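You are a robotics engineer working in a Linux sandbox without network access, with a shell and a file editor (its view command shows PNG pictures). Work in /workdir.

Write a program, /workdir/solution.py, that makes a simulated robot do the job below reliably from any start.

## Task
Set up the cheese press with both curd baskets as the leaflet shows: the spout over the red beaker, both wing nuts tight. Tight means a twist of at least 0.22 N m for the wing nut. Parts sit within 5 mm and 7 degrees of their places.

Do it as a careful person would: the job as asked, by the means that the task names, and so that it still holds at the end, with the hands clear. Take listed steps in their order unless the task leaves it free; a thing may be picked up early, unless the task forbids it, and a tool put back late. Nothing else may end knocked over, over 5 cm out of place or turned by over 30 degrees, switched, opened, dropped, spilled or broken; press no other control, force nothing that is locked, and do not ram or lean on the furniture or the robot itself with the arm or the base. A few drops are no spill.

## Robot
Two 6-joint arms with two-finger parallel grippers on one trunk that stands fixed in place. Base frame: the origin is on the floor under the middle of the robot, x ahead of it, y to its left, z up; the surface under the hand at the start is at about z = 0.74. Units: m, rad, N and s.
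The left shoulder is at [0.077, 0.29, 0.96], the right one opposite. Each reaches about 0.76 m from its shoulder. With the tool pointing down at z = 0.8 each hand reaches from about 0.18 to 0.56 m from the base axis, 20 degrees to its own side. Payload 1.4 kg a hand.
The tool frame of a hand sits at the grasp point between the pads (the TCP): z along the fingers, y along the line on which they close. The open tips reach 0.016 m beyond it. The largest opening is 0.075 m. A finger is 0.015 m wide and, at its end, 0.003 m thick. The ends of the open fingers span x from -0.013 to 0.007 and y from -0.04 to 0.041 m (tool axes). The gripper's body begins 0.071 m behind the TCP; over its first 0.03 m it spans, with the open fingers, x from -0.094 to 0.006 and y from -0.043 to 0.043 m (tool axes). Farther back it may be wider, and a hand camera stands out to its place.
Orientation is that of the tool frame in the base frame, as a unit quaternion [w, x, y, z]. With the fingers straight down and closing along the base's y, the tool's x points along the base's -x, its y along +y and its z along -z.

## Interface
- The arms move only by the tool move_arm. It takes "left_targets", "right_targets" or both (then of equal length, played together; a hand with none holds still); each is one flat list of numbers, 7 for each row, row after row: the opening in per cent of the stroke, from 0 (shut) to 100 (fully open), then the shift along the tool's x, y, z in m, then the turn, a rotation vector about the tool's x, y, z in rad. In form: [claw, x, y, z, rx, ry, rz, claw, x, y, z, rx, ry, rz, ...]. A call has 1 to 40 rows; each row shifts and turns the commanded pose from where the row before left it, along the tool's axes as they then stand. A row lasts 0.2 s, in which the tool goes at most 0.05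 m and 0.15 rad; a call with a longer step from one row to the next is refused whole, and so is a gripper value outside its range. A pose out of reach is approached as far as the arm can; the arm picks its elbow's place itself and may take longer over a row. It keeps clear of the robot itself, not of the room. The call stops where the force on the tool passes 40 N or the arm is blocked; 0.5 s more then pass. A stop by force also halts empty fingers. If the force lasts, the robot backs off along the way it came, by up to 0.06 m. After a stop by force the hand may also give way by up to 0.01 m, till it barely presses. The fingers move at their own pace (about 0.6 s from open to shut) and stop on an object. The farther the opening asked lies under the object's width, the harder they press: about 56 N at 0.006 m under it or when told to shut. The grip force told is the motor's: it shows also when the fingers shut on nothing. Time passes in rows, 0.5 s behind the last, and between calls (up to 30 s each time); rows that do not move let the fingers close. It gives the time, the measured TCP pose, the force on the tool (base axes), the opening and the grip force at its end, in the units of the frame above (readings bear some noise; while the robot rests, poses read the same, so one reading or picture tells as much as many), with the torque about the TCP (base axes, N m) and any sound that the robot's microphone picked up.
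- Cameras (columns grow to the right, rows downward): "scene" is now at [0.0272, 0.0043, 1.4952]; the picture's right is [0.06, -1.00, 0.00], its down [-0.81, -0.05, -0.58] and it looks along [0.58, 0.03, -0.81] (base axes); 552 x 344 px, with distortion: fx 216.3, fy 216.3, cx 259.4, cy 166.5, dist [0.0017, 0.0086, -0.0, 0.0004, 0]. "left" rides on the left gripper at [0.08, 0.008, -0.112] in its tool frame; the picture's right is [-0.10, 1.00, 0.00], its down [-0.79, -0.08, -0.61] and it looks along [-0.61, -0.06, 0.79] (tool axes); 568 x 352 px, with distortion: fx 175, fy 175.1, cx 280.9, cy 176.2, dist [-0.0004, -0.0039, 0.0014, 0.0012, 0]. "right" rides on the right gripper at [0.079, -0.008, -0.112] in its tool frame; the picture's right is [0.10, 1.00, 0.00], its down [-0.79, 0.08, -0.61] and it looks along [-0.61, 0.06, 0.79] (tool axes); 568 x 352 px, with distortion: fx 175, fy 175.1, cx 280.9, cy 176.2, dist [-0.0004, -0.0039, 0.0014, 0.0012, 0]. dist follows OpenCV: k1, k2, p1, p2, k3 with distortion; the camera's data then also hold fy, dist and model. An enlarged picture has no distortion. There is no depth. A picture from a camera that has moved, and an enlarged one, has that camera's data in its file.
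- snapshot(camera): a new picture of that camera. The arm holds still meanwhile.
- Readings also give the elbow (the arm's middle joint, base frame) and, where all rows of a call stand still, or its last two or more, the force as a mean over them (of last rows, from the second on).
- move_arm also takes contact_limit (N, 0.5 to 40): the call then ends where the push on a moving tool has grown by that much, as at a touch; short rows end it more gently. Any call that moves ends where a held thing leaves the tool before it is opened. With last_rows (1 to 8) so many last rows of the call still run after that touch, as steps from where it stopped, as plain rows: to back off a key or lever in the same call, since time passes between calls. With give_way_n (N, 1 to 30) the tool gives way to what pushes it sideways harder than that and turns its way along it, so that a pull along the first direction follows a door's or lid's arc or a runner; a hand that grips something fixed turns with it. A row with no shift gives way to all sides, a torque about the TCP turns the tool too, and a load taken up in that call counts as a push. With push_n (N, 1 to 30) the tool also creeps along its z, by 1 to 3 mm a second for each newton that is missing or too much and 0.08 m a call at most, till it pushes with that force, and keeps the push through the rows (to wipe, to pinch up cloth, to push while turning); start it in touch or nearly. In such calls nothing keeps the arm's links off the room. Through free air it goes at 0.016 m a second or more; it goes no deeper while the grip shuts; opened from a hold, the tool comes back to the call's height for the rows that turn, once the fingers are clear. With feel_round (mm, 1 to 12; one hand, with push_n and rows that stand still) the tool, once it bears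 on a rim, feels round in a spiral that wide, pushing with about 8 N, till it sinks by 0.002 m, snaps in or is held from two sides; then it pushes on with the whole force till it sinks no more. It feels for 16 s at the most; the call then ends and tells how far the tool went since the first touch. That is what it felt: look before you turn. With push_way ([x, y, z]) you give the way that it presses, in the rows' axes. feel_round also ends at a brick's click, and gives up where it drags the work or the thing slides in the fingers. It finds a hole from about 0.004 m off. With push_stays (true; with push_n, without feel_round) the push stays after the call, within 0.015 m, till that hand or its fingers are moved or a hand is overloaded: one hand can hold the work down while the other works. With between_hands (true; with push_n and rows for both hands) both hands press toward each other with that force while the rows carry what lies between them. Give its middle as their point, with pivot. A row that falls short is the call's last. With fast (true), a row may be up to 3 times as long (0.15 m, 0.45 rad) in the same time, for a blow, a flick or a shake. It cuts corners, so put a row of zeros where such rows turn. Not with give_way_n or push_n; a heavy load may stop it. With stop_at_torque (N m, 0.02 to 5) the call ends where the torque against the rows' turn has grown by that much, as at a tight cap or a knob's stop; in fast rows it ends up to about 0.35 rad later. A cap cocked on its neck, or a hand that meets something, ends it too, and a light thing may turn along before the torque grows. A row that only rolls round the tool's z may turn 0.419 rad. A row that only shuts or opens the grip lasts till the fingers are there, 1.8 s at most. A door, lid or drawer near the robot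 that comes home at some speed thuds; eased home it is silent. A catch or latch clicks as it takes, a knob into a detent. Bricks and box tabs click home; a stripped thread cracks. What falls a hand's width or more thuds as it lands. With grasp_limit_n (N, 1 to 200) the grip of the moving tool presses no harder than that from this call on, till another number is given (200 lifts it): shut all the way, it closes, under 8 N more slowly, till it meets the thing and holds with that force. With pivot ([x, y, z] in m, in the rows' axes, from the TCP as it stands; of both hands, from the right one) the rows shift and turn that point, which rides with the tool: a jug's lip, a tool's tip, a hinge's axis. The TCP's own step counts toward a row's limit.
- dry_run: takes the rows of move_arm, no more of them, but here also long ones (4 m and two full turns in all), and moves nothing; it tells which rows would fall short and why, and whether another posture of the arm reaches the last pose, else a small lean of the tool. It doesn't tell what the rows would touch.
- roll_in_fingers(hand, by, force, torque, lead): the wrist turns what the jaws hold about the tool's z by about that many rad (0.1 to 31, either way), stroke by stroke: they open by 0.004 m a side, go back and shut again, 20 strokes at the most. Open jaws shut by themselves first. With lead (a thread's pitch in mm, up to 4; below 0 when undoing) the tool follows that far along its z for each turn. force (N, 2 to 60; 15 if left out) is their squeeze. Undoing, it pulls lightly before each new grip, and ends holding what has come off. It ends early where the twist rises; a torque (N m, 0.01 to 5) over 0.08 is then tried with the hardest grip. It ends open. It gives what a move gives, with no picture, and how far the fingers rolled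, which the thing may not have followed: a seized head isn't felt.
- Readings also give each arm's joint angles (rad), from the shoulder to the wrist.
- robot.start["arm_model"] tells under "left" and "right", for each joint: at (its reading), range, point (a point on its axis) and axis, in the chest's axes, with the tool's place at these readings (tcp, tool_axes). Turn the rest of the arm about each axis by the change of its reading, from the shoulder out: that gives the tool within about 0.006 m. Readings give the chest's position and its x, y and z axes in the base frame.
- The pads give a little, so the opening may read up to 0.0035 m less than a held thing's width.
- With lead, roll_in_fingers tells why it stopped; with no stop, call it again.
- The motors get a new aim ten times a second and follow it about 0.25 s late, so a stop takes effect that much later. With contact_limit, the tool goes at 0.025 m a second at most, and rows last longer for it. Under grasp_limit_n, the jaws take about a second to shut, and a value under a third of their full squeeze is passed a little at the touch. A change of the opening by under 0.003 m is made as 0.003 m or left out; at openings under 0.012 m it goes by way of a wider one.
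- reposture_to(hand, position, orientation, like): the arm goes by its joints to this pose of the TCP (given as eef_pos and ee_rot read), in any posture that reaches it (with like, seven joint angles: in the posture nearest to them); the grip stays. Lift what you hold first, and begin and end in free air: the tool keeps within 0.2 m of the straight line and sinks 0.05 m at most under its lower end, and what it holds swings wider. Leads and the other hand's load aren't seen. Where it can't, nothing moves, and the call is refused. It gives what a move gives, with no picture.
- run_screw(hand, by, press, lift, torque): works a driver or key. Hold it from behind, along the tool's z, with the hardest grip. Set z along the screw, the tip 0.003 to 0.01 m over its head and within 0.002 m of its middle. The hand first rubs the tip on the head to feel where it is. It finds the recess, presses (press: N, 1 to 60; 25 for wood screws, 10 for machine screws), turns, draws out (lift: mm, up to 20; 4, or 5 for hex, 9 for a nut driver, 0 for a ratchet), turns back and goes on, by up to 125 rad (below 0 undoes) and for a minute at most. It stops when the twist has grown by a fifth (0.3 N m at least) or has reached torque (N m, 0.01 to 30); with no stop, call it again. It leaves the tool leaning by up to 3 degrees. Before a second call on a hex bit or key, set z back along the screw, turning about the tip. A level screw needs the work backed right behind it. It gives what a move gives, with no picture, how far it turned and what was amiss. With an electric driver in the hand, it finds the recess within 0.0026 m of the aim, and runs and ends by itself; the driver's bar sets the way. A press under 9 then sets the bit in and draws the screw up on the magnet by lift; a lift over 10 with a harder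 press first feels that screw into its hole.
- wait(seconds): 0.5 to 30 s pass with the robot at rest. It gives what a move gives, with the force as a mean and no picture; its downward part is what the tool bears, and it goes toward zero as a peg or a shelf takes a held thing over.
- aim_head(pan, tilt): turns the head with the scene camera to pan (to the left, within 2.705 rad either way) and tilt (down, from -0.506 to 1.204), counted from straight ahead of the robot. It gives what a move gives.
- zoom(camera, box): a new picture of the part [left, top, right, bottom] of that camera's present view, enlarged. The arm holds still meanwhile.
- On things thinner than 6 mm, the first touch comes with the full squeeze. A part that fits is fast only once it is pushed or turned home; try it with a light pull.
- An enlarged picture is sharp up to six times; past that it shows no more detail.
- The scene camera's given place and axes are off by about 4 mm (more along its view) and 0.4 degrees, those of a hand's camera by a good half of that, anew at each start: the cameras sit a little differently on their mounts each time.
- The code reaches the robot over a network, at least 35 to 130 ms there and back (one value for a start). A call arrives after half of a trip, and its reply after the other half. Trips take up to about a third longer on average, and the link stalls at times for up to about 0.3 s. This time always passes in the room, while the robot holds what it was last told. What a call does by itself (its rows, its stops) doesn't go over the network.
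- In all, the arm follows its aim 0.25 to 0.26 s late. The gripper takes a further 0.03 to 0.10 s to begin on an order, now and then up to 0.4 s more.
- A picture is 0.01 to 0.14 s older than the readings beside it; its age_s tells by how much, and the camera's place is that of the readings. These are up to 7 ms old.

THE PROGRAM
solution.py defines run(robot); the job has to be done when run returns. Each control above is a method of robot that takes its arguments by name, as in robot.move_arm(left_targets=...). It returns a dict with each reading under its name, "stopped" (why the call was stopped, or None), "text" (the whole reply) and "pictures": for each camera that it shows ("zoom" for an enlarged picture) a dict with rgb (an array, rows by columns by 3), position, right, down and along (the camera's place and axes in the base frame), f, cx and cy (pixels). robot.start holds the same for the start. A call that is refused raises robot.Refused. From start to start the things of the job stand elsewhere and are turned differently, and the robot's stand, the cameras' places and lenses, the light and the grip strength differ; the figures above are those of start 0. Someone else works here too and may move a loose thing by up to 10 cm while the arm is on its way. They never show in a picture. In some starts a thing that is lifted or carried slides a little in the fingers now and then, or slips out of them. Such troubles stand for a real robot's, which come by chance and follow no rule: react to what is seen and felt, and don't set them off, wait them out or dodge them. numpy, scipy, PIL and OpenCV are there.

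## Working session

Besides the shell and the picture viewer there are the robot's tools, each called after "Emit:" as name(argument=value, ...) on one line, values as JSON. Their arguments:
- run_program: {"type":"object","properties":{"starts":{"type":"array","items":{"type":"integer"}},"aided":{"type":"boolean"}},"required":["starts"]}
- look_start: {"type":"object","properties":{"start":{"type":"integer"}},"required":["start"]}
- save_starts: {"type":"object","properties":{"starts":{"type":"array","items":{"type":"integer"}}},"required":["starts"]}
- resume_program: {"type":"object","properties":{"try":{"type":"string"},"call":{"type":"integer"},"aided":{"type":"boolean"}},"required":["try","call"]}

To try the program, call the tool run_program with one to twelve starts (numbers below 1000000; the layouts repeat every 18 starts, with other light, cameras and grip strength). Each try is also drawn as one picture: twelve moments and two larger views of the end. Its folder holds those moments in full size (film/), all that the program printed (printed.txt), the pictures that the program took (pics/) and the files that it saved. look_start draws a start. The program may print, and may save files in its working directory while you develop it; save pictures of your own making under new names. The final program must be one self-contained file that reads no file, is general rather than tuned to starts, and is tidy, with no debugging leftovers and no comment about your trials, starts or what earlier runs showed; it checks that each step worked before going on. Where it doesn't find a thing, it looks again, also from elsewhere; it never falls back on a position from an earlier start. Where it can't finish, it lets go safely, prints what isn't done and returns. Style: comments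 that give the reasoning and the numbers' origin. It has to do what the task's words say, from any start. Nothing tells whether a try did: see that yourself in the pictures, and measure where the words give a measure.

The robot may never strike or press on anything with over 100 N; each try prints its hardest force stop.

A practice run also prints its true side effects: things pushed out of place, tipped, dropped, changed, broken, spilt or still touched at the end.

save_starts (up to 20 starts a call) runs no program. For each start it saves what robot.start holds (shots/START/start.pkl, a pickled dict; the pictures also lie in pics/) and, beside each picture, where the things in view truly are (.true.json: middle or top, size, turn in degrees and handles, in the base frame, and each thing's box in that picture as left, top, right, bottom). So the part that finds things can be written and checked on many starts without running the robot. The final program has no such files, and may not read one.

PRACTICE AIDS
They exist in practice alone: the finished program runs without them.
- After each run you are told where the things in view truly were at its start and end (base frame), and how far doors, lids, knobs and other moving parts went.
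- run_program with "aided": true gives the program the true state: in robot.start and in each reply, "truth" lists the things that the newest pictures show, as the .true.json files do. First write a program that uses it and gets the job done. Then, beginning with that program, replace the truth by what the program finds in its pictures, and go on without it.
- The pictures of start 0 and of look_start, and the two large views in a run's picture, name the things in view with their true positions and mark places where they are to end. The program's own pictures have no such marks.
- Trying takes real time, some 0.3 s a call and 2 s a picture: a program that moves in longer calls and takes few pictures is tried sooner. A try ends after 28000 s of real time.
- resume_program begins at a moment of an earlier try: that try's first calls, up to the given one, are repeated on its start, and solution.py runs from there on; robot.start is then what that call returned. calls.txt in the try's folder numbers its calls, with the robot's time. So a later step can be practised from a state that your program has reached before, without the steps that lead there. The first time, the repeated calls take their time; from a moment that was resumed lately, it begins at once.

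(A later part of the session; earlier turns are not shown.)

```bash
cd /workdir; cat src/s6_world.py src/s7_grasps.py
```

```text
# ---------------------------------------------------------------------------- world

FAR = 0.05      # clearances are told apart only up to here
FOUND = 0.4     # a true fit finds 0.55 to 0.95 of a part's edges, a chance one under 0.3


class World:
    """The belief with its members: looking at things, and keeping clear of them."""

    def __init__(self, robot):
        self.robot = robot
        self.belief = Belief()
        self.arms = [Arm(robot, self.belief, side) for side in ('left', 'right')]
        for arm in self.arms:
            arm.camera = Camera(robot, self.belief, robot.start['pictures'][arm.side], arm)
        # With the head set so, the whole table is in view; it stays, so its errors stay too.
        robot.aim_head(pan=0.1, tilt=0.9)
        self.scene = Camera(robot, self.belief, robot.snapshot(camera='scene')['pictures']['scene'])
        self.things = []
        self.table = self.add(CHASSIS, rise(TABLE))

    def add(self, model, pose):
        self.things.append(Thing(self.belief, model, pose))
        return self.things[-1]

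    def hidden(self, points, eye, ignore=(), arms=None):
        """Which points are hidden from the eye, by things or by the arms."""
        hidden = np.zeros(len(points), bool)
        rays = points - eye
        reach = length(rays)
        rays /= reach[:, None]

        def crossed(centres, radii):
            along = (rays @ (centres - eye).T).clip(0, reach[:, None])
            return length(eye + along[..., None] * rays[:, None] - centres) < radii

        for arm in self.arms if arms is None else arms:
            centres, radii = arm.balls(arm.joints, arm.width, LIMBS + SHOULDER)
            others = length(centres - eye) > 0.04   # not the camera's own case and stalk
            hidden |= crossed(centres[others], radii[others] + 2.5 * MM).any(1)
        for thing in self.things:
            pose, model = thing.pose(), thing.model
            if thing not in ignore and crossed(carry(pose, model.middle)[None], model.radius).any():
                back = inverse(pose)
                hidden |= model.hides(carry(back, points), carry(back, eye))
        return hidden

    def outline(self, camera, thing, picture=None):
        """The thing's edge points in the camera's view or in a picture, and their share of all."""
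        pose, eye = thing.pose(), camera.pose()[:3, 3]
        outline = thing.model.outline(carry(inverse(pose), eye), (picture or camera).f)
        points = carry(pose, outline[0])
        if picture:
            seen = picture.inside(picture.project(carry(inverse(camera.pose()), points)))
        else:
            pixels = camera.pixels(points)
            seen = np.all((pixels > 0) & (pixels < camera.size), 1)
        seen[seen] = ~self.hidden(points[seen], eye, [thing])
        return [part[seen][::seen.sum() // 500 + 1] for part in outline], seen.mean()

    def look(self, camera, things, around=None):
        """Takes one picture of the things, or of the points given, and learns from it.

        Returns each thing's score (the share of its edges found), or None if it is out of view.
        """
        if around is None:
            around = np.concatenate([carry(thing.pose(), self.outline(camera, thing)[0][0])
                                     for thing in things])
        if len(around) < 2:
            return [None] * len(things)
        pixels = camera.pixels(around)
        doubt = self.belief.doubt(camera, things[0])
        margin = 3 + 2 * camera.f * np.sqrt(np.trace(doubt[:3, :3])) / length(
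            around.mean(0) - camera.pose()[:3, 3])
        picture = camera.enlarge(pixels.min(0) - margin, pixels.max(0) + margin)
        return [self.recognise(picture, thing) for thing in things]

    def fit(self, picture, thing, jolt=0):
        outline, _ = self.outline(picture.camera, thing, picture)
        if len(outline[0]) < 18:
            return None
        return Fit(picture, self.belief.relative(picture.camera, thing)[0],
                   self.belief.doubt(picture.camera, thing) + jolt, outline)

    def recognise(self, picture, thing):
        """Fits the thing and learns from it.  A clearly better fit farther off means a jolt."""
        fit = self.fit(picture, thing)
        if not fit:
            return None
        if fit.score < 2 * FOUND:
            jolt = (thing.doubts(4, 4, 7, 7) if thing.parent in self.arms
                    else thing.doubts(1, 1, 1, 1) if thing.parent not in (None, self.table)
                    else thing.rests(4, 5))
            jolted = self.fit(picture, thing, jolt)
            if jolted.score > max(fit.score + 0.12, FOUND):
                thing.loosen(jolt)
                fit = jolted
        if fit.score > FOUND:
            self.belief.fuse(picture.camera, thing, fit.pose, *fit.evidence())
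        return fit.score

    def sees(self, camera, thing):
        return (self.look(camera, [thing])[0] or 0) > FOUND

    def clearance(self, centres, radii, things):
        """For each row of balls: the least distance to these things, up to FAR."""
        least = np.full(centres.shape[:-1], FAR) + radii
        for thing in things:
            pose, model = thing.pose(), thing.model
            near = length(centres - carry(pose, model.middle)) < model.radius + least
            if near.any():
                distance = model.distance(carry(inverse(pose), centres[near]))
                least[near] = np.minimum(least[near], distance)
        return (least - radii).min(-1)

    def room(self, arm, joints, width):
        """Clearance of the arm and of what it holds, in each of these postures."""
        centres, radii = arm.balls(joints, width)
        if arm.held:
            load = arm.held.model.hull
            centres = np.concatenate([centres, carry(arm.links(joints)[-1] @ arm.held.local,
                                                     load)], 1)
            radii = np.r_[radii, np.full(len(load), 2 * MM)]
        room = self.clearance(centres, radii, [t for t in self.things if t is not arm.held])
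        room = np.minimum(room, (centres[..., 2] - radii).min(1) - TABLE)
        other = self.arms[arm is self.arms[0]]
        for centre, radius in zip(*(part[2 * len(FINGER) - 1::2]
                                    for part in other.balls(other.joints, other.width, LIMBS + SHOULDER))):
            if length(centres[:, 0] - centre).min() < 0.45:
                room = np.minimum(room, (length(centres - centre) - radii).min(1) - radius - 0.02)
        return room

    def route(self, arm, goal):
        """Postures from here to the goal and the room at each, by a tree from either end."""
        width = arm.width if arm.held else max(arm.width, arm.opening)
        ends = np.array([arm.aim(), goal])
        end_room = self.room(arm, ends, width)
        lean = tilt(arm.links(ends)[-1] @ arm.held.local).max() if arm.held else None

        def passable(joints):
            # Near the ends there cannot be more room than at them.
            eased = end_room - 2 * MM + 0.12 * travel_cost(joints[:, None], ends)
            good = self.room(arm, joints, width) > np.minimum(wanted * MM, eased.min(1))
            if arm.held:
                good &= tilt(arm.links(joints)[-1] @ arm.held.local) < lean + 15 * DEG
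            return good

        def between(a, b):
            return np.linspace(a, b, int(travel_cost(a, b) / 0.012) + 2)[1:]

        def joined(a, b):
            return passable(between(a, b)[::4]).all() and passable(between(a, b)).all()

        trees = [[ends[0]]], [[ends[1]]]    # each entry is a chain of postures from that end
        for wanted in (25, 25, 18, 12, 12, 8, 8):
            fresh = self.waypoints(arm, ends)
            fresh = fresh[passable(fresh)][:40]
            for node in [goal, *fresh[travel_cost(fresh[:, None], ends).sum(1).argsort()]]:
                chains = []
                for tree in trees:
                    nearest = sorted(tree[1:], key=lambda chain: travel_cost(chain[-1], node))
                    chain = next((c for c in tree[:1] + nearest[:3] if joined(c[-1], node)), None)
                    if chain:
                        tree.append(chain + [node])
                        chains.append(chain)
                if len(chains) == 2:
                    stops = chains[0] + [node] + chains[1][::-1]
                    path = np.concatenate([between(a, b) for a, b in zip(stops, stops[1:])])
                    return path, self.room(arm, path, width)
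        raise Trouble(f'the {arm.side} arm finds no free way')

    def waypoints(self, arm, ends, count=400):
        """Random postures above and between the ends, which keep a load level."""
        tools = arm.links(ends)[-1][RANDOM.integers(2, size=count)]
        places = arm.links(ends[0] + RANDOM.beta(0.4, 0.4, (count, 1)) * (ends[1] - ends[0]))[-1]
        scatter = RANDOM.uniform(0, 1, count) ** 1.5
        tools = spin(Z, RANDOM.normal(0, 1.2 * scatter)) @ tools
        if not arm.held:
            tools = tools @ spin(Y, RANDOM.normal(0, 0.6 * scatter))
        tools[:, :3, 3] = places[:, :3, 3] + RANDOM.normal(0, 0.1, (count, 3)) * scatter[:, None]
        tools[:, 2, 3] += RANDOM.uniform(0, 0.25, count)
        # From a tight place the way out is mostly straight up.
        above = rise(RANDOM.uniform(0.01, 0.05) * np.arange(1, 5))[:, None] @ arm.links(ends)[-1]
        joints = arm.solve(np.concatenate([*above, tools]))
        return joints[leeway(joints) > 0.02]

    def travel(self, arm, goal):
        """Takes the arm to a tool pose or to joint readings, slower where there is less room."""
        goal = arm.solve(goal) if np.ndim(goal) == 2 else np.asarray(goal, float)
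        arm.lead[:] = 0
        path, room = self.route(arm, goal)
        # The arm cuts corners by about a third of a row, as it follows 0.25 s late.
        arm.follow(path, np.clip(0.8 * room, 8 * MM, 30 * MM if arm.held else 40 * MM))



# ---------------------------------------------------------------------------- grasps
# A tool that points straight down reaches only 0.37 m at the rods' height, so every pinch comes
# in many leans about its closing line, which stays level.

LEANS = np.r_[-50:30:10, 30:61:5] * DEG
HOVER = 0.04    # the hand comes and goes by this much straight up


class Pinch:
    """A family of grasps on one kind of part, as tool poses in the part's axes.

    tools has one row for each turn that leaves the part looking the same, so a part taken by
    one entry of a column may be set down by any other.  widths (mm) bound the opening that
    tells of a good hold.  A scraping pinch first sets the fingertips on the table.
    """

    def __init__(self, model, tools, symmetry, widths, opening, force=200, burden=0, scrapes=False):
        self.widths, self.opening = np.multiply(widths, MM), opening * MM
        self.force, self.burden, self.scrapes = force, burden, scrapes
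        balls = hand_balls(self.opening)
        tools = tools.reshape(-1, 4, 4)
        free = [(model.distance(carry(tool, balls[:, :3])) - balls[:, 3]).min() > 1 * MM
                for tool in tools]
        self.tools = spin(Z, np.arange(symmetry) * 2 * np.pi / symmetry)[:, None] @ tools[free]

    def fits(self, width):
        return self.widths[0] < width < self.widths[1]


def pinches_at(places, floor, headings=(0,)):
    """Tool poses over the places (mm), with the fingers' lowest corner at the floor's height."""
    leaning = spin(Y, -LEANS) @ DOWN @ shift(-PAD)
    leaning = rise(floor * MM - carry(leaning, TIP_CORNERS)[..., 2].min(1)) @ leaning
    places = shift([(x * MM, y * MM, 0) for x, y in places])
    return places[:, None, None] @ spin(Z, np.multiply(headings, DEG))[:, None] @ leaning


def rim_pinch(model, radius, floor, symmetry=36, **options):
    tools = pinches_at([(0, radius)], floor, (0, 180))
    if symmetry == 1:
        tools = spin(Z, np.arange(0, 360, 10) * DEG)[:, None, None, None] @ tools
    return Pinch(model, tools, symmetry, (0.3, 8), 18, **options)


def all_round(height, line):
    """Tool poses all round a closing line at this height (mm) on the nut's axis.

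    A nut that lies is pinched near whichever corner of the fingertips is then the lower one.
    """
    tools = rise(height * MM) @ line @ spin(Y, np.arange(0, 360, 10) * DEG)[:, None]
    lower = tools[..., 1, 0] * np.sign(tools[..., 1, 2])    # the sine of the lean
    return tools @ shift(np.multiply.outer(np.interp(lower, [-0.3, 0, 0.3], [5, 0, -2]),
                                           [MM, 0, 0]) - [0, 0, 10 * MM])


ACROSS_WINGS, ALONG_THREAD = spin(Z, np.pi / 2), spin(X, np.array([[[90]], [[-90]]]) * DEG)
PINCHES = {
    BEAKER: [Pinch(BEAKER, pinches_at([(0, 0)], 16), 36, (39, 47), 60, force=15),
             rim_pinch(BEAKER, 21, 22, force=15, burden=0.5)],
    TRAY: [rim_pinch(TRAY, 53.7, 7, symmetry=1)],
    PLATE: [rim_pinch(PLATE, 53.7, 14)],
    BASKET: [rim_pinch(BASKET, 46, 36)],
    FOLLOWER: [Pinch(FOLLOWER, pinches_at([(0, 0)], 15), 36, (37, 46), 58)],
    BAR: [Pinch(BAR, pinches_at([(-x, 0), (x, 0)], 4), 2, (30, 37), 52, burden=(x / 45) ** 2)
          for x in (5, 20, 40, 60)],
    WASHER: [Pinch(WASHER, pinches_at([(0, 0)], -4), 36, (18, 26), 36, force=25),
             Pinch(WASHER, pinches_at([(0, 0)], 1.5), 36, (18, 26), 36, force=25, burden=3,
                   scrapes=True)],
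    NUT: [Pinch(NUT, all_round(15.5, ACROSS_WINGS), 2, (38, 47), 58, force=35),
          Pinch(NUT, all_round(10, ALONG_THREAD), 2, (8, 24), 42, force=35, burden=1)]}


def hand_room(world, arm, joints, opening, ignore):
    """The hand's clearance from all but one thing; negative where it would touch the table."""
    centres, radii = arm.balls(joints, opening)
    # The fingertips are placed to a millimetre; parts farther from them need more room.
    radii = radii + np.r_[(0.016 - hand_balls(0)[:, 2]) / 20, [0.01] * 10].clip(0, 0.01)
    room = np.full(len(joints), -1.0)
    above = (centres[..., 2] - radii).min(1) > TABLE
    room[above] = world.clearance(centres[above], radii,
                                  [thing for thing in world.things if thing is not ignore])
    return room


def hand_costs(world, arm, tools, opening, ignore, hover):
    """How awkward each tool pose is, from reach, room and lean; infinite where it will not do."""
    shape, tools = tools.shape[:-2], tools.reshape(-1, 4, 4)
    costs = np.full(len(tools), np.inf)
    joints = arm.solve(np.stack([tools, rise(hover) @ tools]))
    slack = leeway(joints).min(0)
    fit = np.flatnonzero(slack > 0.04)
    room = np.minimum(*(hand_room(world, arm, level[fit], opening, ignore) for level in joints))
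    lean = np.arccos(-tools[fit, 2, 2].clip(-1, 1))
    costs[fit] = np.where(room > 1 * MM, 0.06 / slack[fit] + 3 * MM / room.clip(1 * MM)
                          + lean ** 2 + (tools[fit, 2, 0] > 0.1) * 0.3, np.inf)
    return costs.reshape(shape)


class Station:
    """A pose of a part, with the best grasp of each column there, for both arms.

    The part may arrive tipped about the closing line by any of the tips, and turned about its
    own axis by any of the spins (degrees).
    """

    def __init__(self, world, thing, pose, hover=HOVER, tips=(0,), spins=(0,)):
        self.pose, self.costs, self.tools = pose, {}, {}
        tips = np.multiply(tips, DEG)[:, None, None]
        spins = spin(Z, np.multiply(spins, DEG))[:, None, None, None]
        for pinch in PINCHES[thing.model]:
            tipping = nudge(tips[..., None] * pinch.tools[..., :3, 1] @ np.eye(3, 6, 3))
            tools = spins @ tipping @ pinch.tools
            for arm in world.arms:
                costs = hand_costs(world, arm, pose @ tools, pinch.opening, thing, hover)
                costs = (costs + 10 * tips ** 2 + pinch.burden / 2).reshape(-1, costs.shape[-1])
                best = costs.argmin(0), np.arange(costs.shape[1])
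                self.costs[arm, pinch] = costs[best]
                self.tools[arm, pinch] = tools.reshape(*costs.shape, 4, 4)[best]


class Carry:
    """The cheapest way to take a part from one station to another in one grasp."""

    def __init__(self, start, end):
        totals = {key: start.costs[key] + end.costs[key] for key in start.costs}
        key = self.arm, self.pinch = min(totals, key=lambda key: totals[key].min())
        column = totals[key].argmin()
        self.cost, self.tool = totals[key][column], start.tools[key][column]
        self.turn = end.tools[key][column] @ inverse(self.tool)     # with which the part arrives
        self.origin = start.pose


HAND_OVER = 4   # the cost of one more grasp, on the scale of hand_costs


def next_station(start, end, spots):
    """The cost of the cheapest way from start to end by any of the spots, and its next station."""
    stations = [start, *spots, end]
    costs = np.array([np.concatenate(list(station.costs.values())) for station in stations])
    legs = np.array([(row + costs).min(1) for row in costs]) + HAND_OVER
    total, before = dijkstra(legs, indices=len(stations) - 1, return_predecessors=True)
    return total[0], stations[max(before[0], 0)]
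```

```bash
cd /workdir; cat src/s9_job.py; cat dev/hooks.py dev/truth.py dev/plan_test.py dev/t15.py dev/lib.py solution.py
```

```text
# ---------------------------------------------------------------------------- the job

class Seat:
    """Where a part is to go: a pose on the base, which is the press or the table.

    The part has a close fit from entry (mm) above it, and is let go at drop above it.  Inside a
    support it can only be play off that support's middle.  rods are those it goes down on.
    """

    def __init__(self, base, place, entry=3, support=None, play=None, drop=0, rods=(), **freedom):
        self.base, self.place, self.support, self.play = base, place, support, play
        self.entry, self.drop, self.rods, self.freedom = entry * MM, drop * MM, rods, freedom
        self.guides = [guide for guide in (support, base) if guide and guide.model is not CHASSIS]

    def pose(self):
        place = self.place.copy()
        if self.play:
            off = (inverse(self.base.pose()) @ self.support.pose())[:2, 3]
            place[:2, 3] = off * max(0, 1 - self.play * MM / (length(off) + 1e-9))
        return self.base.pose() @ place

    def station(self, world, thing):
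        station = Station(world, thing, rise(self.drop) @ self.pose(),
                          max(self.entry - self.drop + 0.018, 0.03), **self.freedom)
        station.seat = self
        return station

    def holds(self, thing):
        """Whether the part sits here, by 3.5 mm and 5 degrees of the task's 5 and 7."""
        off = inverse(self.base.pose() @ self.place) @ thing.pose()
        askew = abs(heading(off)) if thing.model is TRAY else 0
        return length(off[:3, 3]) < 3.5 * MM and max(tilt(off), askew) < 5 * DEG


# Aims (mm) for a part that catches: along the camera's sight, where it judges worst, and across.
RETRIES = [(0, 0), (1.2, 0), (-1.2, 0), (0, 0), (2.4, 0), (-2.4, 0), (0, 1.2), (0, -1.2)]


class Job(World):

    def all(self, model):
        return [thing for thing in self.things if thing.model is model]

    def park(self, arm):
        """Swings the arm out to its side, where it hides nothing on the table."""
        if travel_cost(arm.joints, parked(arm)) > 0.03:
            self.travel(arm, parked(arm))

    def unfold(self):
        """Raises both hands straight up, then parks them, before anything has been seen."""
        for arm in self.arms:
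            raised = arm.joints - [0, 0.5, 0, 0, 0, 0]
            for goal in (raised, np.r_[parked(arm)[0], raised[1:]], parked(arm)):
                arm.follow(np.linspace(arm.aim(), goal, 20)[1:], 40 * MM)

    def viewpoints(self, arm, point, distance, room, count=600):
        """Random postures in which the arm's camera looks at the point from about that far."""
        bearing = np.arctan2(*(point - arm.foot[:3, 3])[1::-1])
        tools = (spin(Z, bearing + RANDOM.normal(0, 0.6, count))
                 @ spin(Y, -RANDOM.uniform(-0.3, 0.8, count)) @ DOWN
                 @ spin(Z, RANDOM.normal(0, 0.6, count)))
        # The point is to lie in the picture's upper half, which the hand does not fill.
        sight = RANDOM.normal([0, -0.3, 1], [0.25, 0.15, 0], (count, 3))
        sight *= (distance * RANDOM.uniform(0.8, 1.25, count) / length(sight))[:, None]
        tools[:, :3, 3] = point - (tools @ arm.camera.local @ shift(sight))[:, :3, 3]
        joints = arm.solve(tools)
        joints = joints[leeway(joints) > 0.08]
        return joints[self.room(arm, joints, arm.opening) > room] if len(joints) else joints

    def calibrate(self, arm):
        """Learns the arm's errors by looking at the press from where they show most."""
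        here = arm.joints
        for view in range(6):
            choices = self.viewpoints(arm, carry(self.press.pose(), [0, 0, 0.08]), 0.32,
                                      0.049 if view < 2 else 0.035)[:40]
            worth = []
            for joints in choices:
                here, arm.joints = arm.joints, joints
                doubt = self.belief.doubt(arm.camera, self.press).diagonal()
                seen = self.outline(arm.camera, self.press)[1]
                arm.joints = here
                worth.append(np.sqrt(doubt[:3].sum() + 0.04 * doubt[3:].sum()) * seen ** 2
                             / (1 + travel_cost(here, joints)))
            self.travel(arm, choices[np.argmax(worth)])
            self.look(arm.camera, [self.press])

    def spots(self, thing, rested, count):
        """Seats on free table, among the places where parts have stood.

        The part stands upright there, or lies as it did when it rested in the given pose.
        """
        model, others = thing.model, [other for other in self.things if other is not thing]
        corners = self.ground[RANDOM.integers(len(self.ground), size=(20 * count, 3))]
        places = np.einsum('ni,nij->nj', RANDOM.dirichlet([1, 1, 1], len(corners)), corners)
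        poses = spin(Z, RANDOM.uniform(-np.pi, np.pi, len(places)))
        if tilt(rested) > 1:
            poses[::2] = poses[::2] @ rested
        poses[:, :3, 3] = places * [1, 1, 0]
        poses = rise(TABLE - carry(poses, model.hull)[..., 2].min(1)) @ poses
        shares = np.linspace(0, 1, 4)[:, None, None]
        points = (model.middle + shares * (model.hull - model.middle)).reshape(-1, 3)
        free = self.clearance(carry(poses, points), 0, others) > 0.025
        return [Seat(self.table, rise(-TABLE) @ pose) for pose in poses[free][:count]]

    def plan(self, things, seat):
        """Which of the parts to take, how, and whither: to the seat, or first to a spot."""
        spots = []
        for count in (0, 60, 120, 240):
            choices = []
            for thing in things:
                start = Station(self, thing, thing.level())
                spots = [spot.station(self, thing)
                         for spot in self.spots(thing, start.pose, count)] if count else []
                cost, station = next_station(start, seat.station(self, thing), spots)
                choices.append((cost, thing, start, station))
            cost, thing, start, station = min(choices, key=lambda choice: choice[0])
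            if cost < (np.inf if count else 2.5 * HAND_OVER):
                return thing, Carry(start, station), station.seat
        raise Trouble(f'neither arm can bring the {thing.model.name} to its place')

    def pick_up(self, thing, way):
        arm, name = way.arm, thing.model.name

        def tool(height):
            return rise(height) @ thing.level() @ way.tool

        self.park(self.arms[arm is self.arms[0]])
        arm.opening = way.pinch.opening
        self.travel(arm, tool(HOVER))
        for height in (HOVER, 0.022):
            arm.settle(tool(height), within=2 * MM)
            if not self.sees(arm.camera, thing):
                raise Trouble(f'the {name} is not where it was')
        arm.settle(tool(0.018), within=1 * MM)
        floor = -4 * MM if way.pinch.scrapes or thing.lies() else 0
        if arm.lower(tool(floor), stride=5 * MM) + floor > 3 * MM:
            raise Trouble(f'the fingers met something on their way round the {name}')
        arm.grip(0, grasp_limit_n=way.pinch.force)
        if not way.pinch.fits(arm.width):
            raise Trouble(f'the fingers missed the {name}')
        thing.put(arm, thing.pose(), thing.doubts(1.5, 1.5, 3, 3))
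        way.roll = inverse(thing.level()) @ thing.pose()
        arm.held, arm.way = thing, way
        arm.glide(rise(HOVER) @ arm.pose())
        self.look(arm.camera, [thing])

    def watch(self, arm, seat, cameras):
        """Looks at the held part together with what it has to fit."""
        thing = arm.held
        thing.loosen(thing.doubts(0.3, 0.3, 0.5, 0.3))
        for guide in seat.guides:   # the press creeps when it is touched
            guide.loosen(guide.doubts(0.2, 0.05, 0.05, 0.1))
        tips = [carry(self.press.pose(), [x * MM, 0, (ROD_TOP + 8) * MM]) for x in seat.rods]
        views = [tip + 0.03 * np.r_[np.eye(3), -np.eye(3)] for tip in tips] or [np.concatenate(
            [carry(pose, thing.model.hull) for pose in (thing.pose(), seat.pose())])]
        scores = [self.look(camera, [thing] + seat.guides, around=view)[0] or 0
                  for camera in cameras for view in views]
        if max(scores) < FOUND:
            raise Trouble(f'the {thing.model.name} is not seen in the hand')

    def set_down(self, arm, seat, turn):
        """Lines the held part up over its seat, lowers it, and lets go once it is seen there."""
        thing = arm.held

        def tool(height, aside=(0, 0)):
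            return shift([*aside, height]) @ seat.pose() @ turn @ arm.way.roll @ inverse(thing.local)

        self.travel(arm, tool(seat.entry + 0.022))
        arm.settle(tool(seat.entry + 0.02), thing.local[:3, 3], within=1.5 * MM)
        self.watch(arm, seat, [arm.camera, self.scene])
        for along, across in RETRIES:
            arm.settle(tool(seat.entry + 0.008), thing.local[:3, 3], within=1 * MM)
            self.watch(arm, seat, [arm.camera, self.scene])
            sight = thing.pose()[:3, 3] - arm.camera.pose()[:3, 3]
            aside = spin(Z, np.arctan2(sight[1], sight[0]))[:2, :2] @ [along * MM, across * MM]
            point = thing.local[:3, 3]
            arm.settle(tool(seat.entry + 0.004, aside), point, within=0.5 * MM)
            if seat.entry > 0.01 and arm.lower(tool(seat.entry - 4 * MM, aside), point,
                                               stride=1.5 * MM if seat.rods else 3 * MM) > 2 * MM:
                continue
            arm.lower(tool(seat.drop or -3 * MM), point, guided=bool(seat.rods))
            self.watch(arm, seat, [arm.camera])
            off = inverse(seat.pose() @ turn) @ thing.pose()
            if thing.pose()[2, 3] < seat.pose()[2, 3] + seat.drop + 3 * MM and (
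                    length(off[:2, 3]) < 4 * MM):
                return self.let_go(arm, seat)
        raise Trouble(f'the {thing.model.name} does not go into its place')

    def let_go(self, arm, seat):
        thing = arm.held
        arm.glide(rise(1 * MM) @ arm.pose())
        pose = thing.pose()
        arm.grip(arm.way.pinch.opening)
        arm.held = None
        if thing.lies():
            pose = rise(seat.pose()[2, 3] - pose[2, 3]) @ pose
        else:
            pose = upright(pose, seat.pose()[2, 3])
        doubt = thing.rests(2, 3) if seat.base is self.table else thing.doubts(1.5, 1.5, 1.5, 2)
        thing.put(seat.base, pose, doubt)
        arm.glide(rise(HOVER) @ arm.pose())
        return any([self.sees(camera, thing) for camera in (arm.camera, self.scene)])


def parked(arm):
    return np.array([1.5 * arm.sign, 0, -0.1, -0.3, 0, 0])
"""Development harness: call counting, logging of fits, checkpoints."""
from truth import *
import lib,time,os,functools,traceback
class Proxy:
    def __init__(s,robot): s._r=robot;s.n=0;s.start=robot.start;s.Refused=robot.Refused;s.last=robot.start;s.clock=robot.start['clock']
    def __getattr__(s,k):
        if k.startswith('_'): raise AttributeError(k)
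        f=getattr(s._r,k)
        def g(**kw):
            r=f(**kw);s.n+=1;s.last=r;s.clock=r.get('clock',s.clock)
            if 'left_eef_pos' in r: s.reading=r
            for line in r.get('text','').splitlines():
                if any(w in line.lower() for w in('sound','heard','thud','click','crack')): say('SOUND',line)
            return r
        return g
    def __getstate__(s): return {'n':s.n}
    def __setstate__(s,d): s.__dict__.update(d)
G={'log':open('log.txt','a') if 'runs' in os.getcwd() else None,'t0':time.time(),'k':0,'fits':[]}
def say(*a): print(f"[{G['robot'].n:4d} {G['robot'].clock:5.0f}s {time.time()-G['t0']:4.0f}]",*a,file=G['log'],flush=True)
def mm(v): return np.round(np.asarray(v)*1e3,1)
def md(g): return f'{mm(g[:3])} {np.degrees(g[3:]).round(1)}'
def overlay(pic,fits):
    im=pic.rgb.copy()
    for f in fits:
        for T,c in((f.expected,(255,0,255)),(f.pose,(0,255,0))):
            for u in pic.project(carry(T,f.points))[::1 if c[1] else 3]: cv2.circle(im,tuple((u*16).astype(int)),12,c,-1,cv2.LINE_AA,4)
    return im
_fit=World.fit
def fit(self,pic,thing,*jolt):
    f=_fit(self,pic,thing,*jolt)
    if jolt and f.score<pic.fits[-1].score+.06: return f
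    if not hasattr(pic,'k'): G['k']+=1;pic.k=G['k'];pic.fits=[]
    if f is None: say('  fit',pic.k,pic.camera.name,thing.model.name,'not in view');return f
    g=gap(f.expected,f.pose);pic.fits.append(f);R=thing.pose()[:3,:3]
    say(f'  {"JOLT" if jolt else "fit"} {pic.k} {pic.camera.name} {thing.model.name} n={len(f.points)} sc={f.score:.2f} d={md(np.r_[R@g[:3],R@g[3:]])} chi={np.sqrt(g@f.prior@g):.1f} sig={mm(np.sqrt(f.doubt.diagonal()[:3]))}')
    os.makedirs('fits',exist_ok=True);cv2.imwrite(f'fits/{pic.k:03d}.jpg',overlay(pic,pic.fits)[...,::-1])
    pickle.dump(dict(png=cv2.imencode('.png',pic.rgb)[1],f=pic.f,centre=pic.centre,cam=pic.camera.name,model=thing.model.name,expected=f.expected,pose=f.pose,doubt=f.doubt,outline=(f.points,f.tangents,f.edges),score=f.score,campose=pic.camera.pose(),mount=pic.camera.local,joints=[a.joints for a in self.arms],widths=[a.width for a in self.arms],truth=G['robot'].last.get('truth')),open(f'fits/{pic.k:03d}_{len(pic.fits)}.pkl','wb'))
    return f
World.fit=fit
def wrap(cls,name,fmt):
    f=getattr(cls,name)
    @functools.wraps(f)
    def g(self,*a,**k):
        r=f(self,*a,**k);say(name,fmt(self,r,*a,**k));return r
    setattr(cls,name,g)
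wrap(Arm,'settle',lambda s,r,tool,point=PAD,**k:f'{s.side} miss {mm(s.miss(tool,point))} {np.degrees(length(gap(s.pose(),tool)[3:])):.2f}')
wrap(Arm,'lower',lambda s,r,tool,point=PAD,**k:f'{s.side} above {mm(r)} miss {mm(s.miss(tool,point))} F {G["robot"].last[s.side+"_force"]}')
wrap(Arm,'steer',lambda s,r,tool,point,onward=0,free=0:f'      miss {mm(s.miss(rise(onward)@tool,point))} rot {np.degrees(gap(s.pose(),tool)[3:]).round(2)} lead {mm(s.lead[:3])}')
wrap(Arm,'grip',lambda s,r,o,**k:f'{s.side} {mm(o)} -> {mm(s.width)} {s.squeeze}N')
wrap(World,'travel',lambda s,r,arm,goal:f'{arm.side} to {arm.pose()[:3,3].round(3)} q {arm.joints.round(2)}')
def calib(job):
    for a in job.arms: say(a.side,'dq',np.degrees(a.offset).round(1),'sag',mm(a.sag),'foot',mm(a.foot_error),'cam',md(gap(a.camera.mount,a.camera.local)))
def compare(job,only=None):
    G['robot'].snapshot(camera='scene')
    for t in G['robot'].last.get('truth',[]):
        m=NAMES[t['name']]
        if only is not None and m is not only.model or not job.all(m): continue
        th=min(job.all(m),key=lambda th:length(carry(th.pose(),m.middle)-t['centre']))
        if only in(None,th): say('  truth',m.name,'est-true',mm(carry(th.pose(),m.middle)-t['centre']),'true',t['centre'],'tilt',t['tilt'],'est',np.degrees(tilt(th.pose())).round(1),'yaw',t['yaw'])
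def checkpoint(job,name):
    pickle.dump(job,open(f'{name}.pkl','wb'));say('CHECKPOINT',name,'call',job.robot.n)
for _cls in (Model,Pinch):
    def _red(self): 
        for k,v in vars(lib).items():
            if v is self: return (_get,(k,))
        for m,ps in PINCHES.items():
            if self in ps: return (_pinch,(m,ps.index(self)))
    _cls.__reduce__=_red
def _get(k): return getattr(lib,k)
def _pinch(m,i): return PINCHES[m][i]
def begin(robot):
    G['robot']=Proxy(robot);return G['robot']
def resume(robot,path):
    job=pickle.load(open(path,'rb'));n=job.robot.n;job.robot.__init__(robot);job.robot.n=n;G['robot']=job.robot
    for a in job.arms: a.offset,a.sag,a.foot_error,a.play=np.split(a.errors,[6,11,14])
    return job
def seed_from_truth(job,start):
    rng=np.random.default_rng(start)
    for t in layout(start):
        m,T=true_pose(t);rnd=m in(BEAKER,PLATE,BASKET,FOLLOWER,WASHER)
        th=job.add(m,T);th.loosen(th.rests(2,1.5))
    job.press=job.all(PRESS)[0];job.ground=np.array([t.pose()[:3,3] for t in job.things[1:] if t.model is not LEAFLET])
def which(robot): return int(os.getcwd().split('start')[-1].split('_')[0])

_send=Arm.send
def send(self,joints,**k):
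    try: return _send(self,joints,**k)
    finally:
        r=G['robot'].last
        if G['log']: pickle.dump(dict(n=G['robot'].n,side=self.side,cmd=joints_for(self.foot,self.command),q=self.joints.copy(),held=self.held and self.held.model.name,droop=self.droop(self.joints),mass=self.held and self.held.model.mass,F=r.get(self.side+'_force'),M=r.get(self.side+'_moment'),w=self.width),open('sends.pkl','ab'))
Arm.send=send
def sends(path):
    f=open(path,'rb');out=[]
    while True:
        try: out.append(pickle.load(f))
        except EOFError: return out

def truths(job,names=('wing nut',)):
    r=G['robot'].snapshot(camera='scene')
    for t in r.get('truth',[]):
        if t['name'] in names: say('  TRUTH',{k:v for k,v in t.items() if k not in('box','size','name')})
def shot(job,name,arm,point,r=.04):
    ims=[]
    for cam in (arm.camera,job.scene):
        px=cam.pixels(point+r*np.r_[np.eye(3),-np.eye(3)]);ims.append(cv2.resize(cam.enlarge(px.min(0),px.max(0)).rgb,(568,352)))
    cv2.imwrite(f'shot_{name}.jpg',np.vstack(ims)[...,::-1])
def state(arm,tag=''):
    r=G['robot'].reading;T=arm.pose();A=arm.links(arm.aim())[-1];g=gap(T,A);R=T[:3,:3]
    say(tag,'pad',mm(carry(T,PAD)),'lag',md(np.r_[R@g[:3],R@g[3:]]),'F',r[arm.side+'_force'],'M',r[arm.side+'_moment'],'w',mm(arm.width),'held',mm(arm.held.pose()[:3,3]) if arm.held else '')
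from lib import *
import json,glob,pickle
NAMES={'press base':PRESS,'whey beaker':BEAKER,'spouted tray':TRAY,'drip plate':PLATE,'curd basket':BASKET,'wooden follower':FOLLOWER,'press bar':BAR,'steel washer':WASHER,'wing nut':NUT,'parts board':BOARD,'leaflet':LEAFLET}
def true_pose(t):
    m=NAMES[t['name']];R=spin(Z,t['yaw']*DEG)
    if m is NUT and t['tilt']>45: R=R@spin(X,np.pi/2)
    mid=m.middle.copy()
    if m is LEAFLET: R=R@spin(Z,np.pi)
    T=shift(t['centre'])@R@shift(-mid)
    if abs(T[2,3]-TABLE)<.0015: T[2,3]=TABLE
    return m,T
def layout(i):
    T={}
    for f in sorted(glob.glob(f'/workdir/shots/{i%18}/pics/*.true.json')):
        for t in json.load(open(f))['things']: T[(t['name'],tuple(t['centre']))]=t
    return list(T.values())
class Fake:
    Refused=ValueError
    def __init__(s,i): s.start=pickle.load(open(f'/workdir/shots/{i}/start.pkl','rb'))
    def aim_head(s,**k): pass
    def snapshot(s,camera): return s.start
from truth import *
import time,sys
def seats(press):
    def S(x,y,z,*a,**k): return Seat(press,shift(np.array([x,y,z])*MM),*a,**k)
    return [(BEAKER,S(0,RING_Y,22,3)),(TRAY,S(0,0,58,7)),(BASKET,S(0,0,62,14)),(FOLLOWER,S(0,0,90,24)),(PLATE,S(0,0,115,7)),(BASKET,S(0,0,126,14)),(FOLLOWER,S(0,0,154,24)),(BAR,S(0,0,186,37)),
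     *[(WASHER,S(x,0,204,19,drop=7,tips=(0,-10,10,-20,20))) for x in(88,-88)],*[(NUT,S(x,0,212,11,spins=range(0,180,15))) for x in(88,-88)]]
if __name__=='__main__':
  for i in map(int,sys.argv[1:]) if sys.argv[1:] else range(18):
    t0=time.time();w=Job(Fake(i))
    for t in layout(i): w.add(*true_pose(t))
    w.press=w.all(PRESS)[0];w.ground=np.array([t.pose()[:3,3] for t in w.things[1:] if t.model is not LEAFLET]);done=[];out=[]
    for m,seat in seats(w.press):
        things=[t for t in w.all(m) if t not in done];legs=[]
        for leg in range(5):
            try: th,c,to=w.plan(things,seat)
            except Trouble: legs.append('FAIL');break
            lean=lambda T:f'{np.degrees(np.arcsin(-T[2,0])):.0f}'
            legs.append(f"{c.arm.side[0]}{PINCHES[m].index(c.pinch)}/{c.cost:.1f}/{lean(th.pose()@c.tool)}>{lean(to.pose()@c.turn@c.tool)}")
            th.local=to.pose()@(c.turn if m is not WASHER else np.eye(4));things=[th]
            if to is seat: break
        done.append(th)
        if len(legs)>1 or c.cost>3 or 'FAIL' in legs: out.append(m.name[:3]+':'+'+'.join(legs))
    print(i,' '.join(out),'%.0fs'%(time.time()-t0),flush=True)
from plan_test import *
H=np.arange(-180,180,5)*DEG;L=np.arange(0,96,5)*DEG
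def grid(w,arm,th,p):
    # pivot 15.5 above the nut foot; lowest corner 3 mm above the foot, 2..10 beyond the axis
    d=np.interp(L,[0,30*DEG,65*DEG,90*DEG],[7,3,9,12])*MM
    T=shift(p)@spin(Z,H)[:,None]@shift(np.c_[d,0*d,0*d+np.interp(L,[60*DEG,90*DEG],[.003,.007])])@spin(Y,-L)@DOWN@shift(-TIP_CORNERS[0])
    q=arm.solve(T.reshape(-1,4,4));ok=leeway(q)>.03;ok[ok]=hand_room(w,arm,q[ok],.056,th)>1*MM
    return ok.reshape(len(H),len(L))
def best(ok):
    from scipy.ndimage import label
    lab,n=label(ok,np.ones((3,3)));return max([(np.ptp(np.nonzero(lab==k)[0])*5,k) for k in range(1,n+1)] or [(0,0)])[0]
for i in map(int,sys.argv[1:]) if sys.argv[1:] else range(18):
    w=Job(Fake(i));press=[w.add(*true_pose(t)) for t in layout(i) if t['name']=='press base'][0];nuts=[]
    for m,s in seats(press): th=w.add(m,s.pose()@rise(-.007*(m is NUT)));nuts=nuts[-1:]+[th]
    G=[[grid(w,arm,th,th.pose()[:3,3]) for arm in w.arms] for th in nuts]
    print(i,[[int(best(g)) for g in gs] for gs in G],[round(min(length((th.pose()-a.foot)[:2,3]) for a in w.arms),2).item() for th in nuts])
    if sys.argv[1:]:
        for l in range(len(L))[::-1]: print('%2d'%(l*5),*[''.join('#' if x else '.' for x in g[6:-6,l]) for g in G[np.argmin([max(map(best,gs)) for gs in G])]])
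"""The sources as one module, with true line numbers."""
import glob as _glob
for _f in sorted(_glob.glob('/workdir/src/s*.py')): exec(compile(open(_f).read(),_f,'exec'))
np.set_printoptions(suppress=True,linewidth=200,precision=4)
import sys;sys.path.insert(0,'/workdir/dev')
from hooks import *
def run(robot):
    job=resume(robot,'/workdir/runs/021_start1/nut0.pkl');P=job.press;job.robot.n=1004
    arm,R=job.arms
    for a in job.arms: a.read(robot.start);a.lead[:]=0
    arm.command=arm.reading;R.command=link_poses(R.foot,parked(R))[-1]
    th=min(job.all(NUT),key=lambda t:t.pose()[2,3])
    th.put(P,upright(P.pose()@shift([-.088,0,0]),.952)@spin(Z,(104+175)*DEG),np.diag(sigmas(.2,.3,.2,5)**2))
    arm.grip(.058);arm.glide(rise(.04)@arm.pose())
    job.look(arm.camera,[th,P]);checkpoint(job,'both')
    lean=65*DEG
    def tool(h,up=0,d=.010):
        c=carry(P.pose(),[-.088,0,0]);c[2]=th.pose()[2,3]+up
        return shift(c)@spin(Z,h)@shift([d,0,.003])@spin(Y,-lean)@DOWN@shift(-TIP_CORNERS[0])
    H=np.arange(180,-180,-2.5)*DEG;T=np.array([tool(h) for h in H]);q=arm.solve(T);ok=leeway(q)>.03;ok[ok]=hand_room(job,arm,q[ok],.056,th)>2*MM
    H=H[ok];say(np.degrees(H[[0,-1]]),len(H))
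    def true_yaw():
        t=job.robot.snapshot(camera='scene')['truth']+job.robot.zoom(camera='left',box=[140,88,424,264])['truth'];t=[x for x in t if x['name']=='wing nut' and x['centre'][0]>.5][0];return t['yaw'],t['centre']
    at=None
    for k in range(9):
        h=H[0]
        if at is None: job.travel(arm,tool(h,.03));arm.glide(tool(h))
        else: arm.sweep(np.array([tool(x) for x in np.linspace(at,h,20)[1:]]),12*MM)
        arm.settle(tool(h),within=1*MM);th.loosen(sigmas(.1,.3,.1,10)**2*np.eye(6));job.look(arm.camera,[th,P])
        y0,c=true_yaw();phi=lambda y,h:round(np.degrees(wrapped(h+np.pi/2-y*DEG,np.pi)))
        say('STROKE est',round(np.degrees(wrapped(heading(th.pose())-y0*DEG,np.pi))),'ahead',phi(y0,h),c)
        arm.grip(0,grasp_limit_n=40);y1,_=true_yaw();say('   pinched: ahead',phi(y1,h),'w',mm(arm.width))
        if k<4: shot(job,str(k),arm,th.pose()[:3,3])
        out=[];at=h
        while at>H[-1]+.01:
            nxt=max(H[-1],at-20*DEG);arm.sweep(np.array([tool(x) for x in np.linspace(at,nxt,3)[1:]]),12*MM);at=nxt
            r=job.robot.reading;Mz=r['left_moment'][2];out.append(f"{Mz:.2f}/{np.degrees(wrapped(heading(arm.pose()@spin(Z,np.pi/2))-heading(tool(at)@spin(Z,np.pi/2)))):.1f}/w{mm(arm.width)}")
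        y2,_=true_yaw();say('   ',' '.join(out),'end ahead',phi(y2,at))
        th.local=th.local@spin(Z,wrapped(y2*DEG-heading(th.pose()),np.pi))
        arm.grip(.058)
    checkpoint(job,'up')
```

```bash
cd /workdir; grep -v '^\S* *\S* *\S* *\S*      miss' runs/024_start1/log.txt | cut -c1-220 | grep -v "fit " | head -50; cat tools/sub.py; python dev/t15.py
```

```text
[1005  1108s    5] grip left 58.0 -> 57.9 0.1N
[1007  1110s    7] CHECKPOINT both call 1007
[1007  1110s    7] [ 40.  -97.5] 41
[1008  1114s    9] travel left to [0.543 0.036 1.003] q [-0.76  1.   -1.13 -0.22  1.11  1.44]
[1011  1117s   10] steer       miss [1.1 2.3 5.7] rot [ 0.36 -0.65  0.1 ] lead [-0.2  2.5  0.5]
[1012  1118s   11] steer       miss [ 0.3 -0.4  0.3] rot [ 0.37 -0.6   0.39] lead [-4.4  3.3  0.2]
[1012  1118s   11] settle left miss [ 0.3 -0.4  0.3] 0.81
[1015  1118s   13] STROKE est 1 ahead 26 [0.54, 0.042, 0.964]
[1016  1120s   17] grip left 0.0 -> 15.0 38.2N
[1018  1120s   19]    pinched: ahead 71 w 15.0
def sub(p,*pairs):
    p='/workdir/'+(p if '/' in p else 'src/'+p);s=open(p).read()
    for a,b in pairs:
        assert a in s,(p,a);s=s.replace(a,b)
    open(p,'w').write(s)
def cut(p,start,end,new):
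    p='/workdir/'+(p if '/' in p else 'src/'+p);s=open(p).read();a=s.index(start);b=s.index(end,a) if end else len(s)
    open(p,'w').write(s[:a]+new+s[b:])
0 [[250, 85], [240, 145]] [0.33, 0.41]
1 [[245, 165], [135, 85]] [0.41, 0.54]
2 [[250, 155], [240, 105]] [0.29, 0.44]
3 [[240, 55], [155, 135]] [0.42, 0.47]
4 [[135, 135], [165, 65]] [0.51, 0.44]
5 [[245, 95], [145, 165]] [0.39, 0.45]
6 [[115, 140], [145, 80]] [0.53, 0.5]
7 [[110, 135], [145, 85]] [0.56, 0.52]
8 [[155, 135], [240, 60]] [0.46, 0.39]
9 [[155, 110], [250, 150]] [0.47, 0.31]
10 [[240, 240], [250, 135]] [0.41, 0.32]
11 [[155, 135], [240, 70]] [0.46, 0.39]
12 [[140, 90], [245, 135]] [0.53, 0.36]
13 [[70, 65], [245, 140]] [0.6, 0.44]
14 [[240, 140], [245, 65]] [0.39, 0.34]
15 [[145, 135], [245, 65]] [0.49, 0.43]
16 [[100, 80], [240, 150]] [0.57, 0.43]
17 [[240, 145], [245, 75]] [0.4, 0.34]
```

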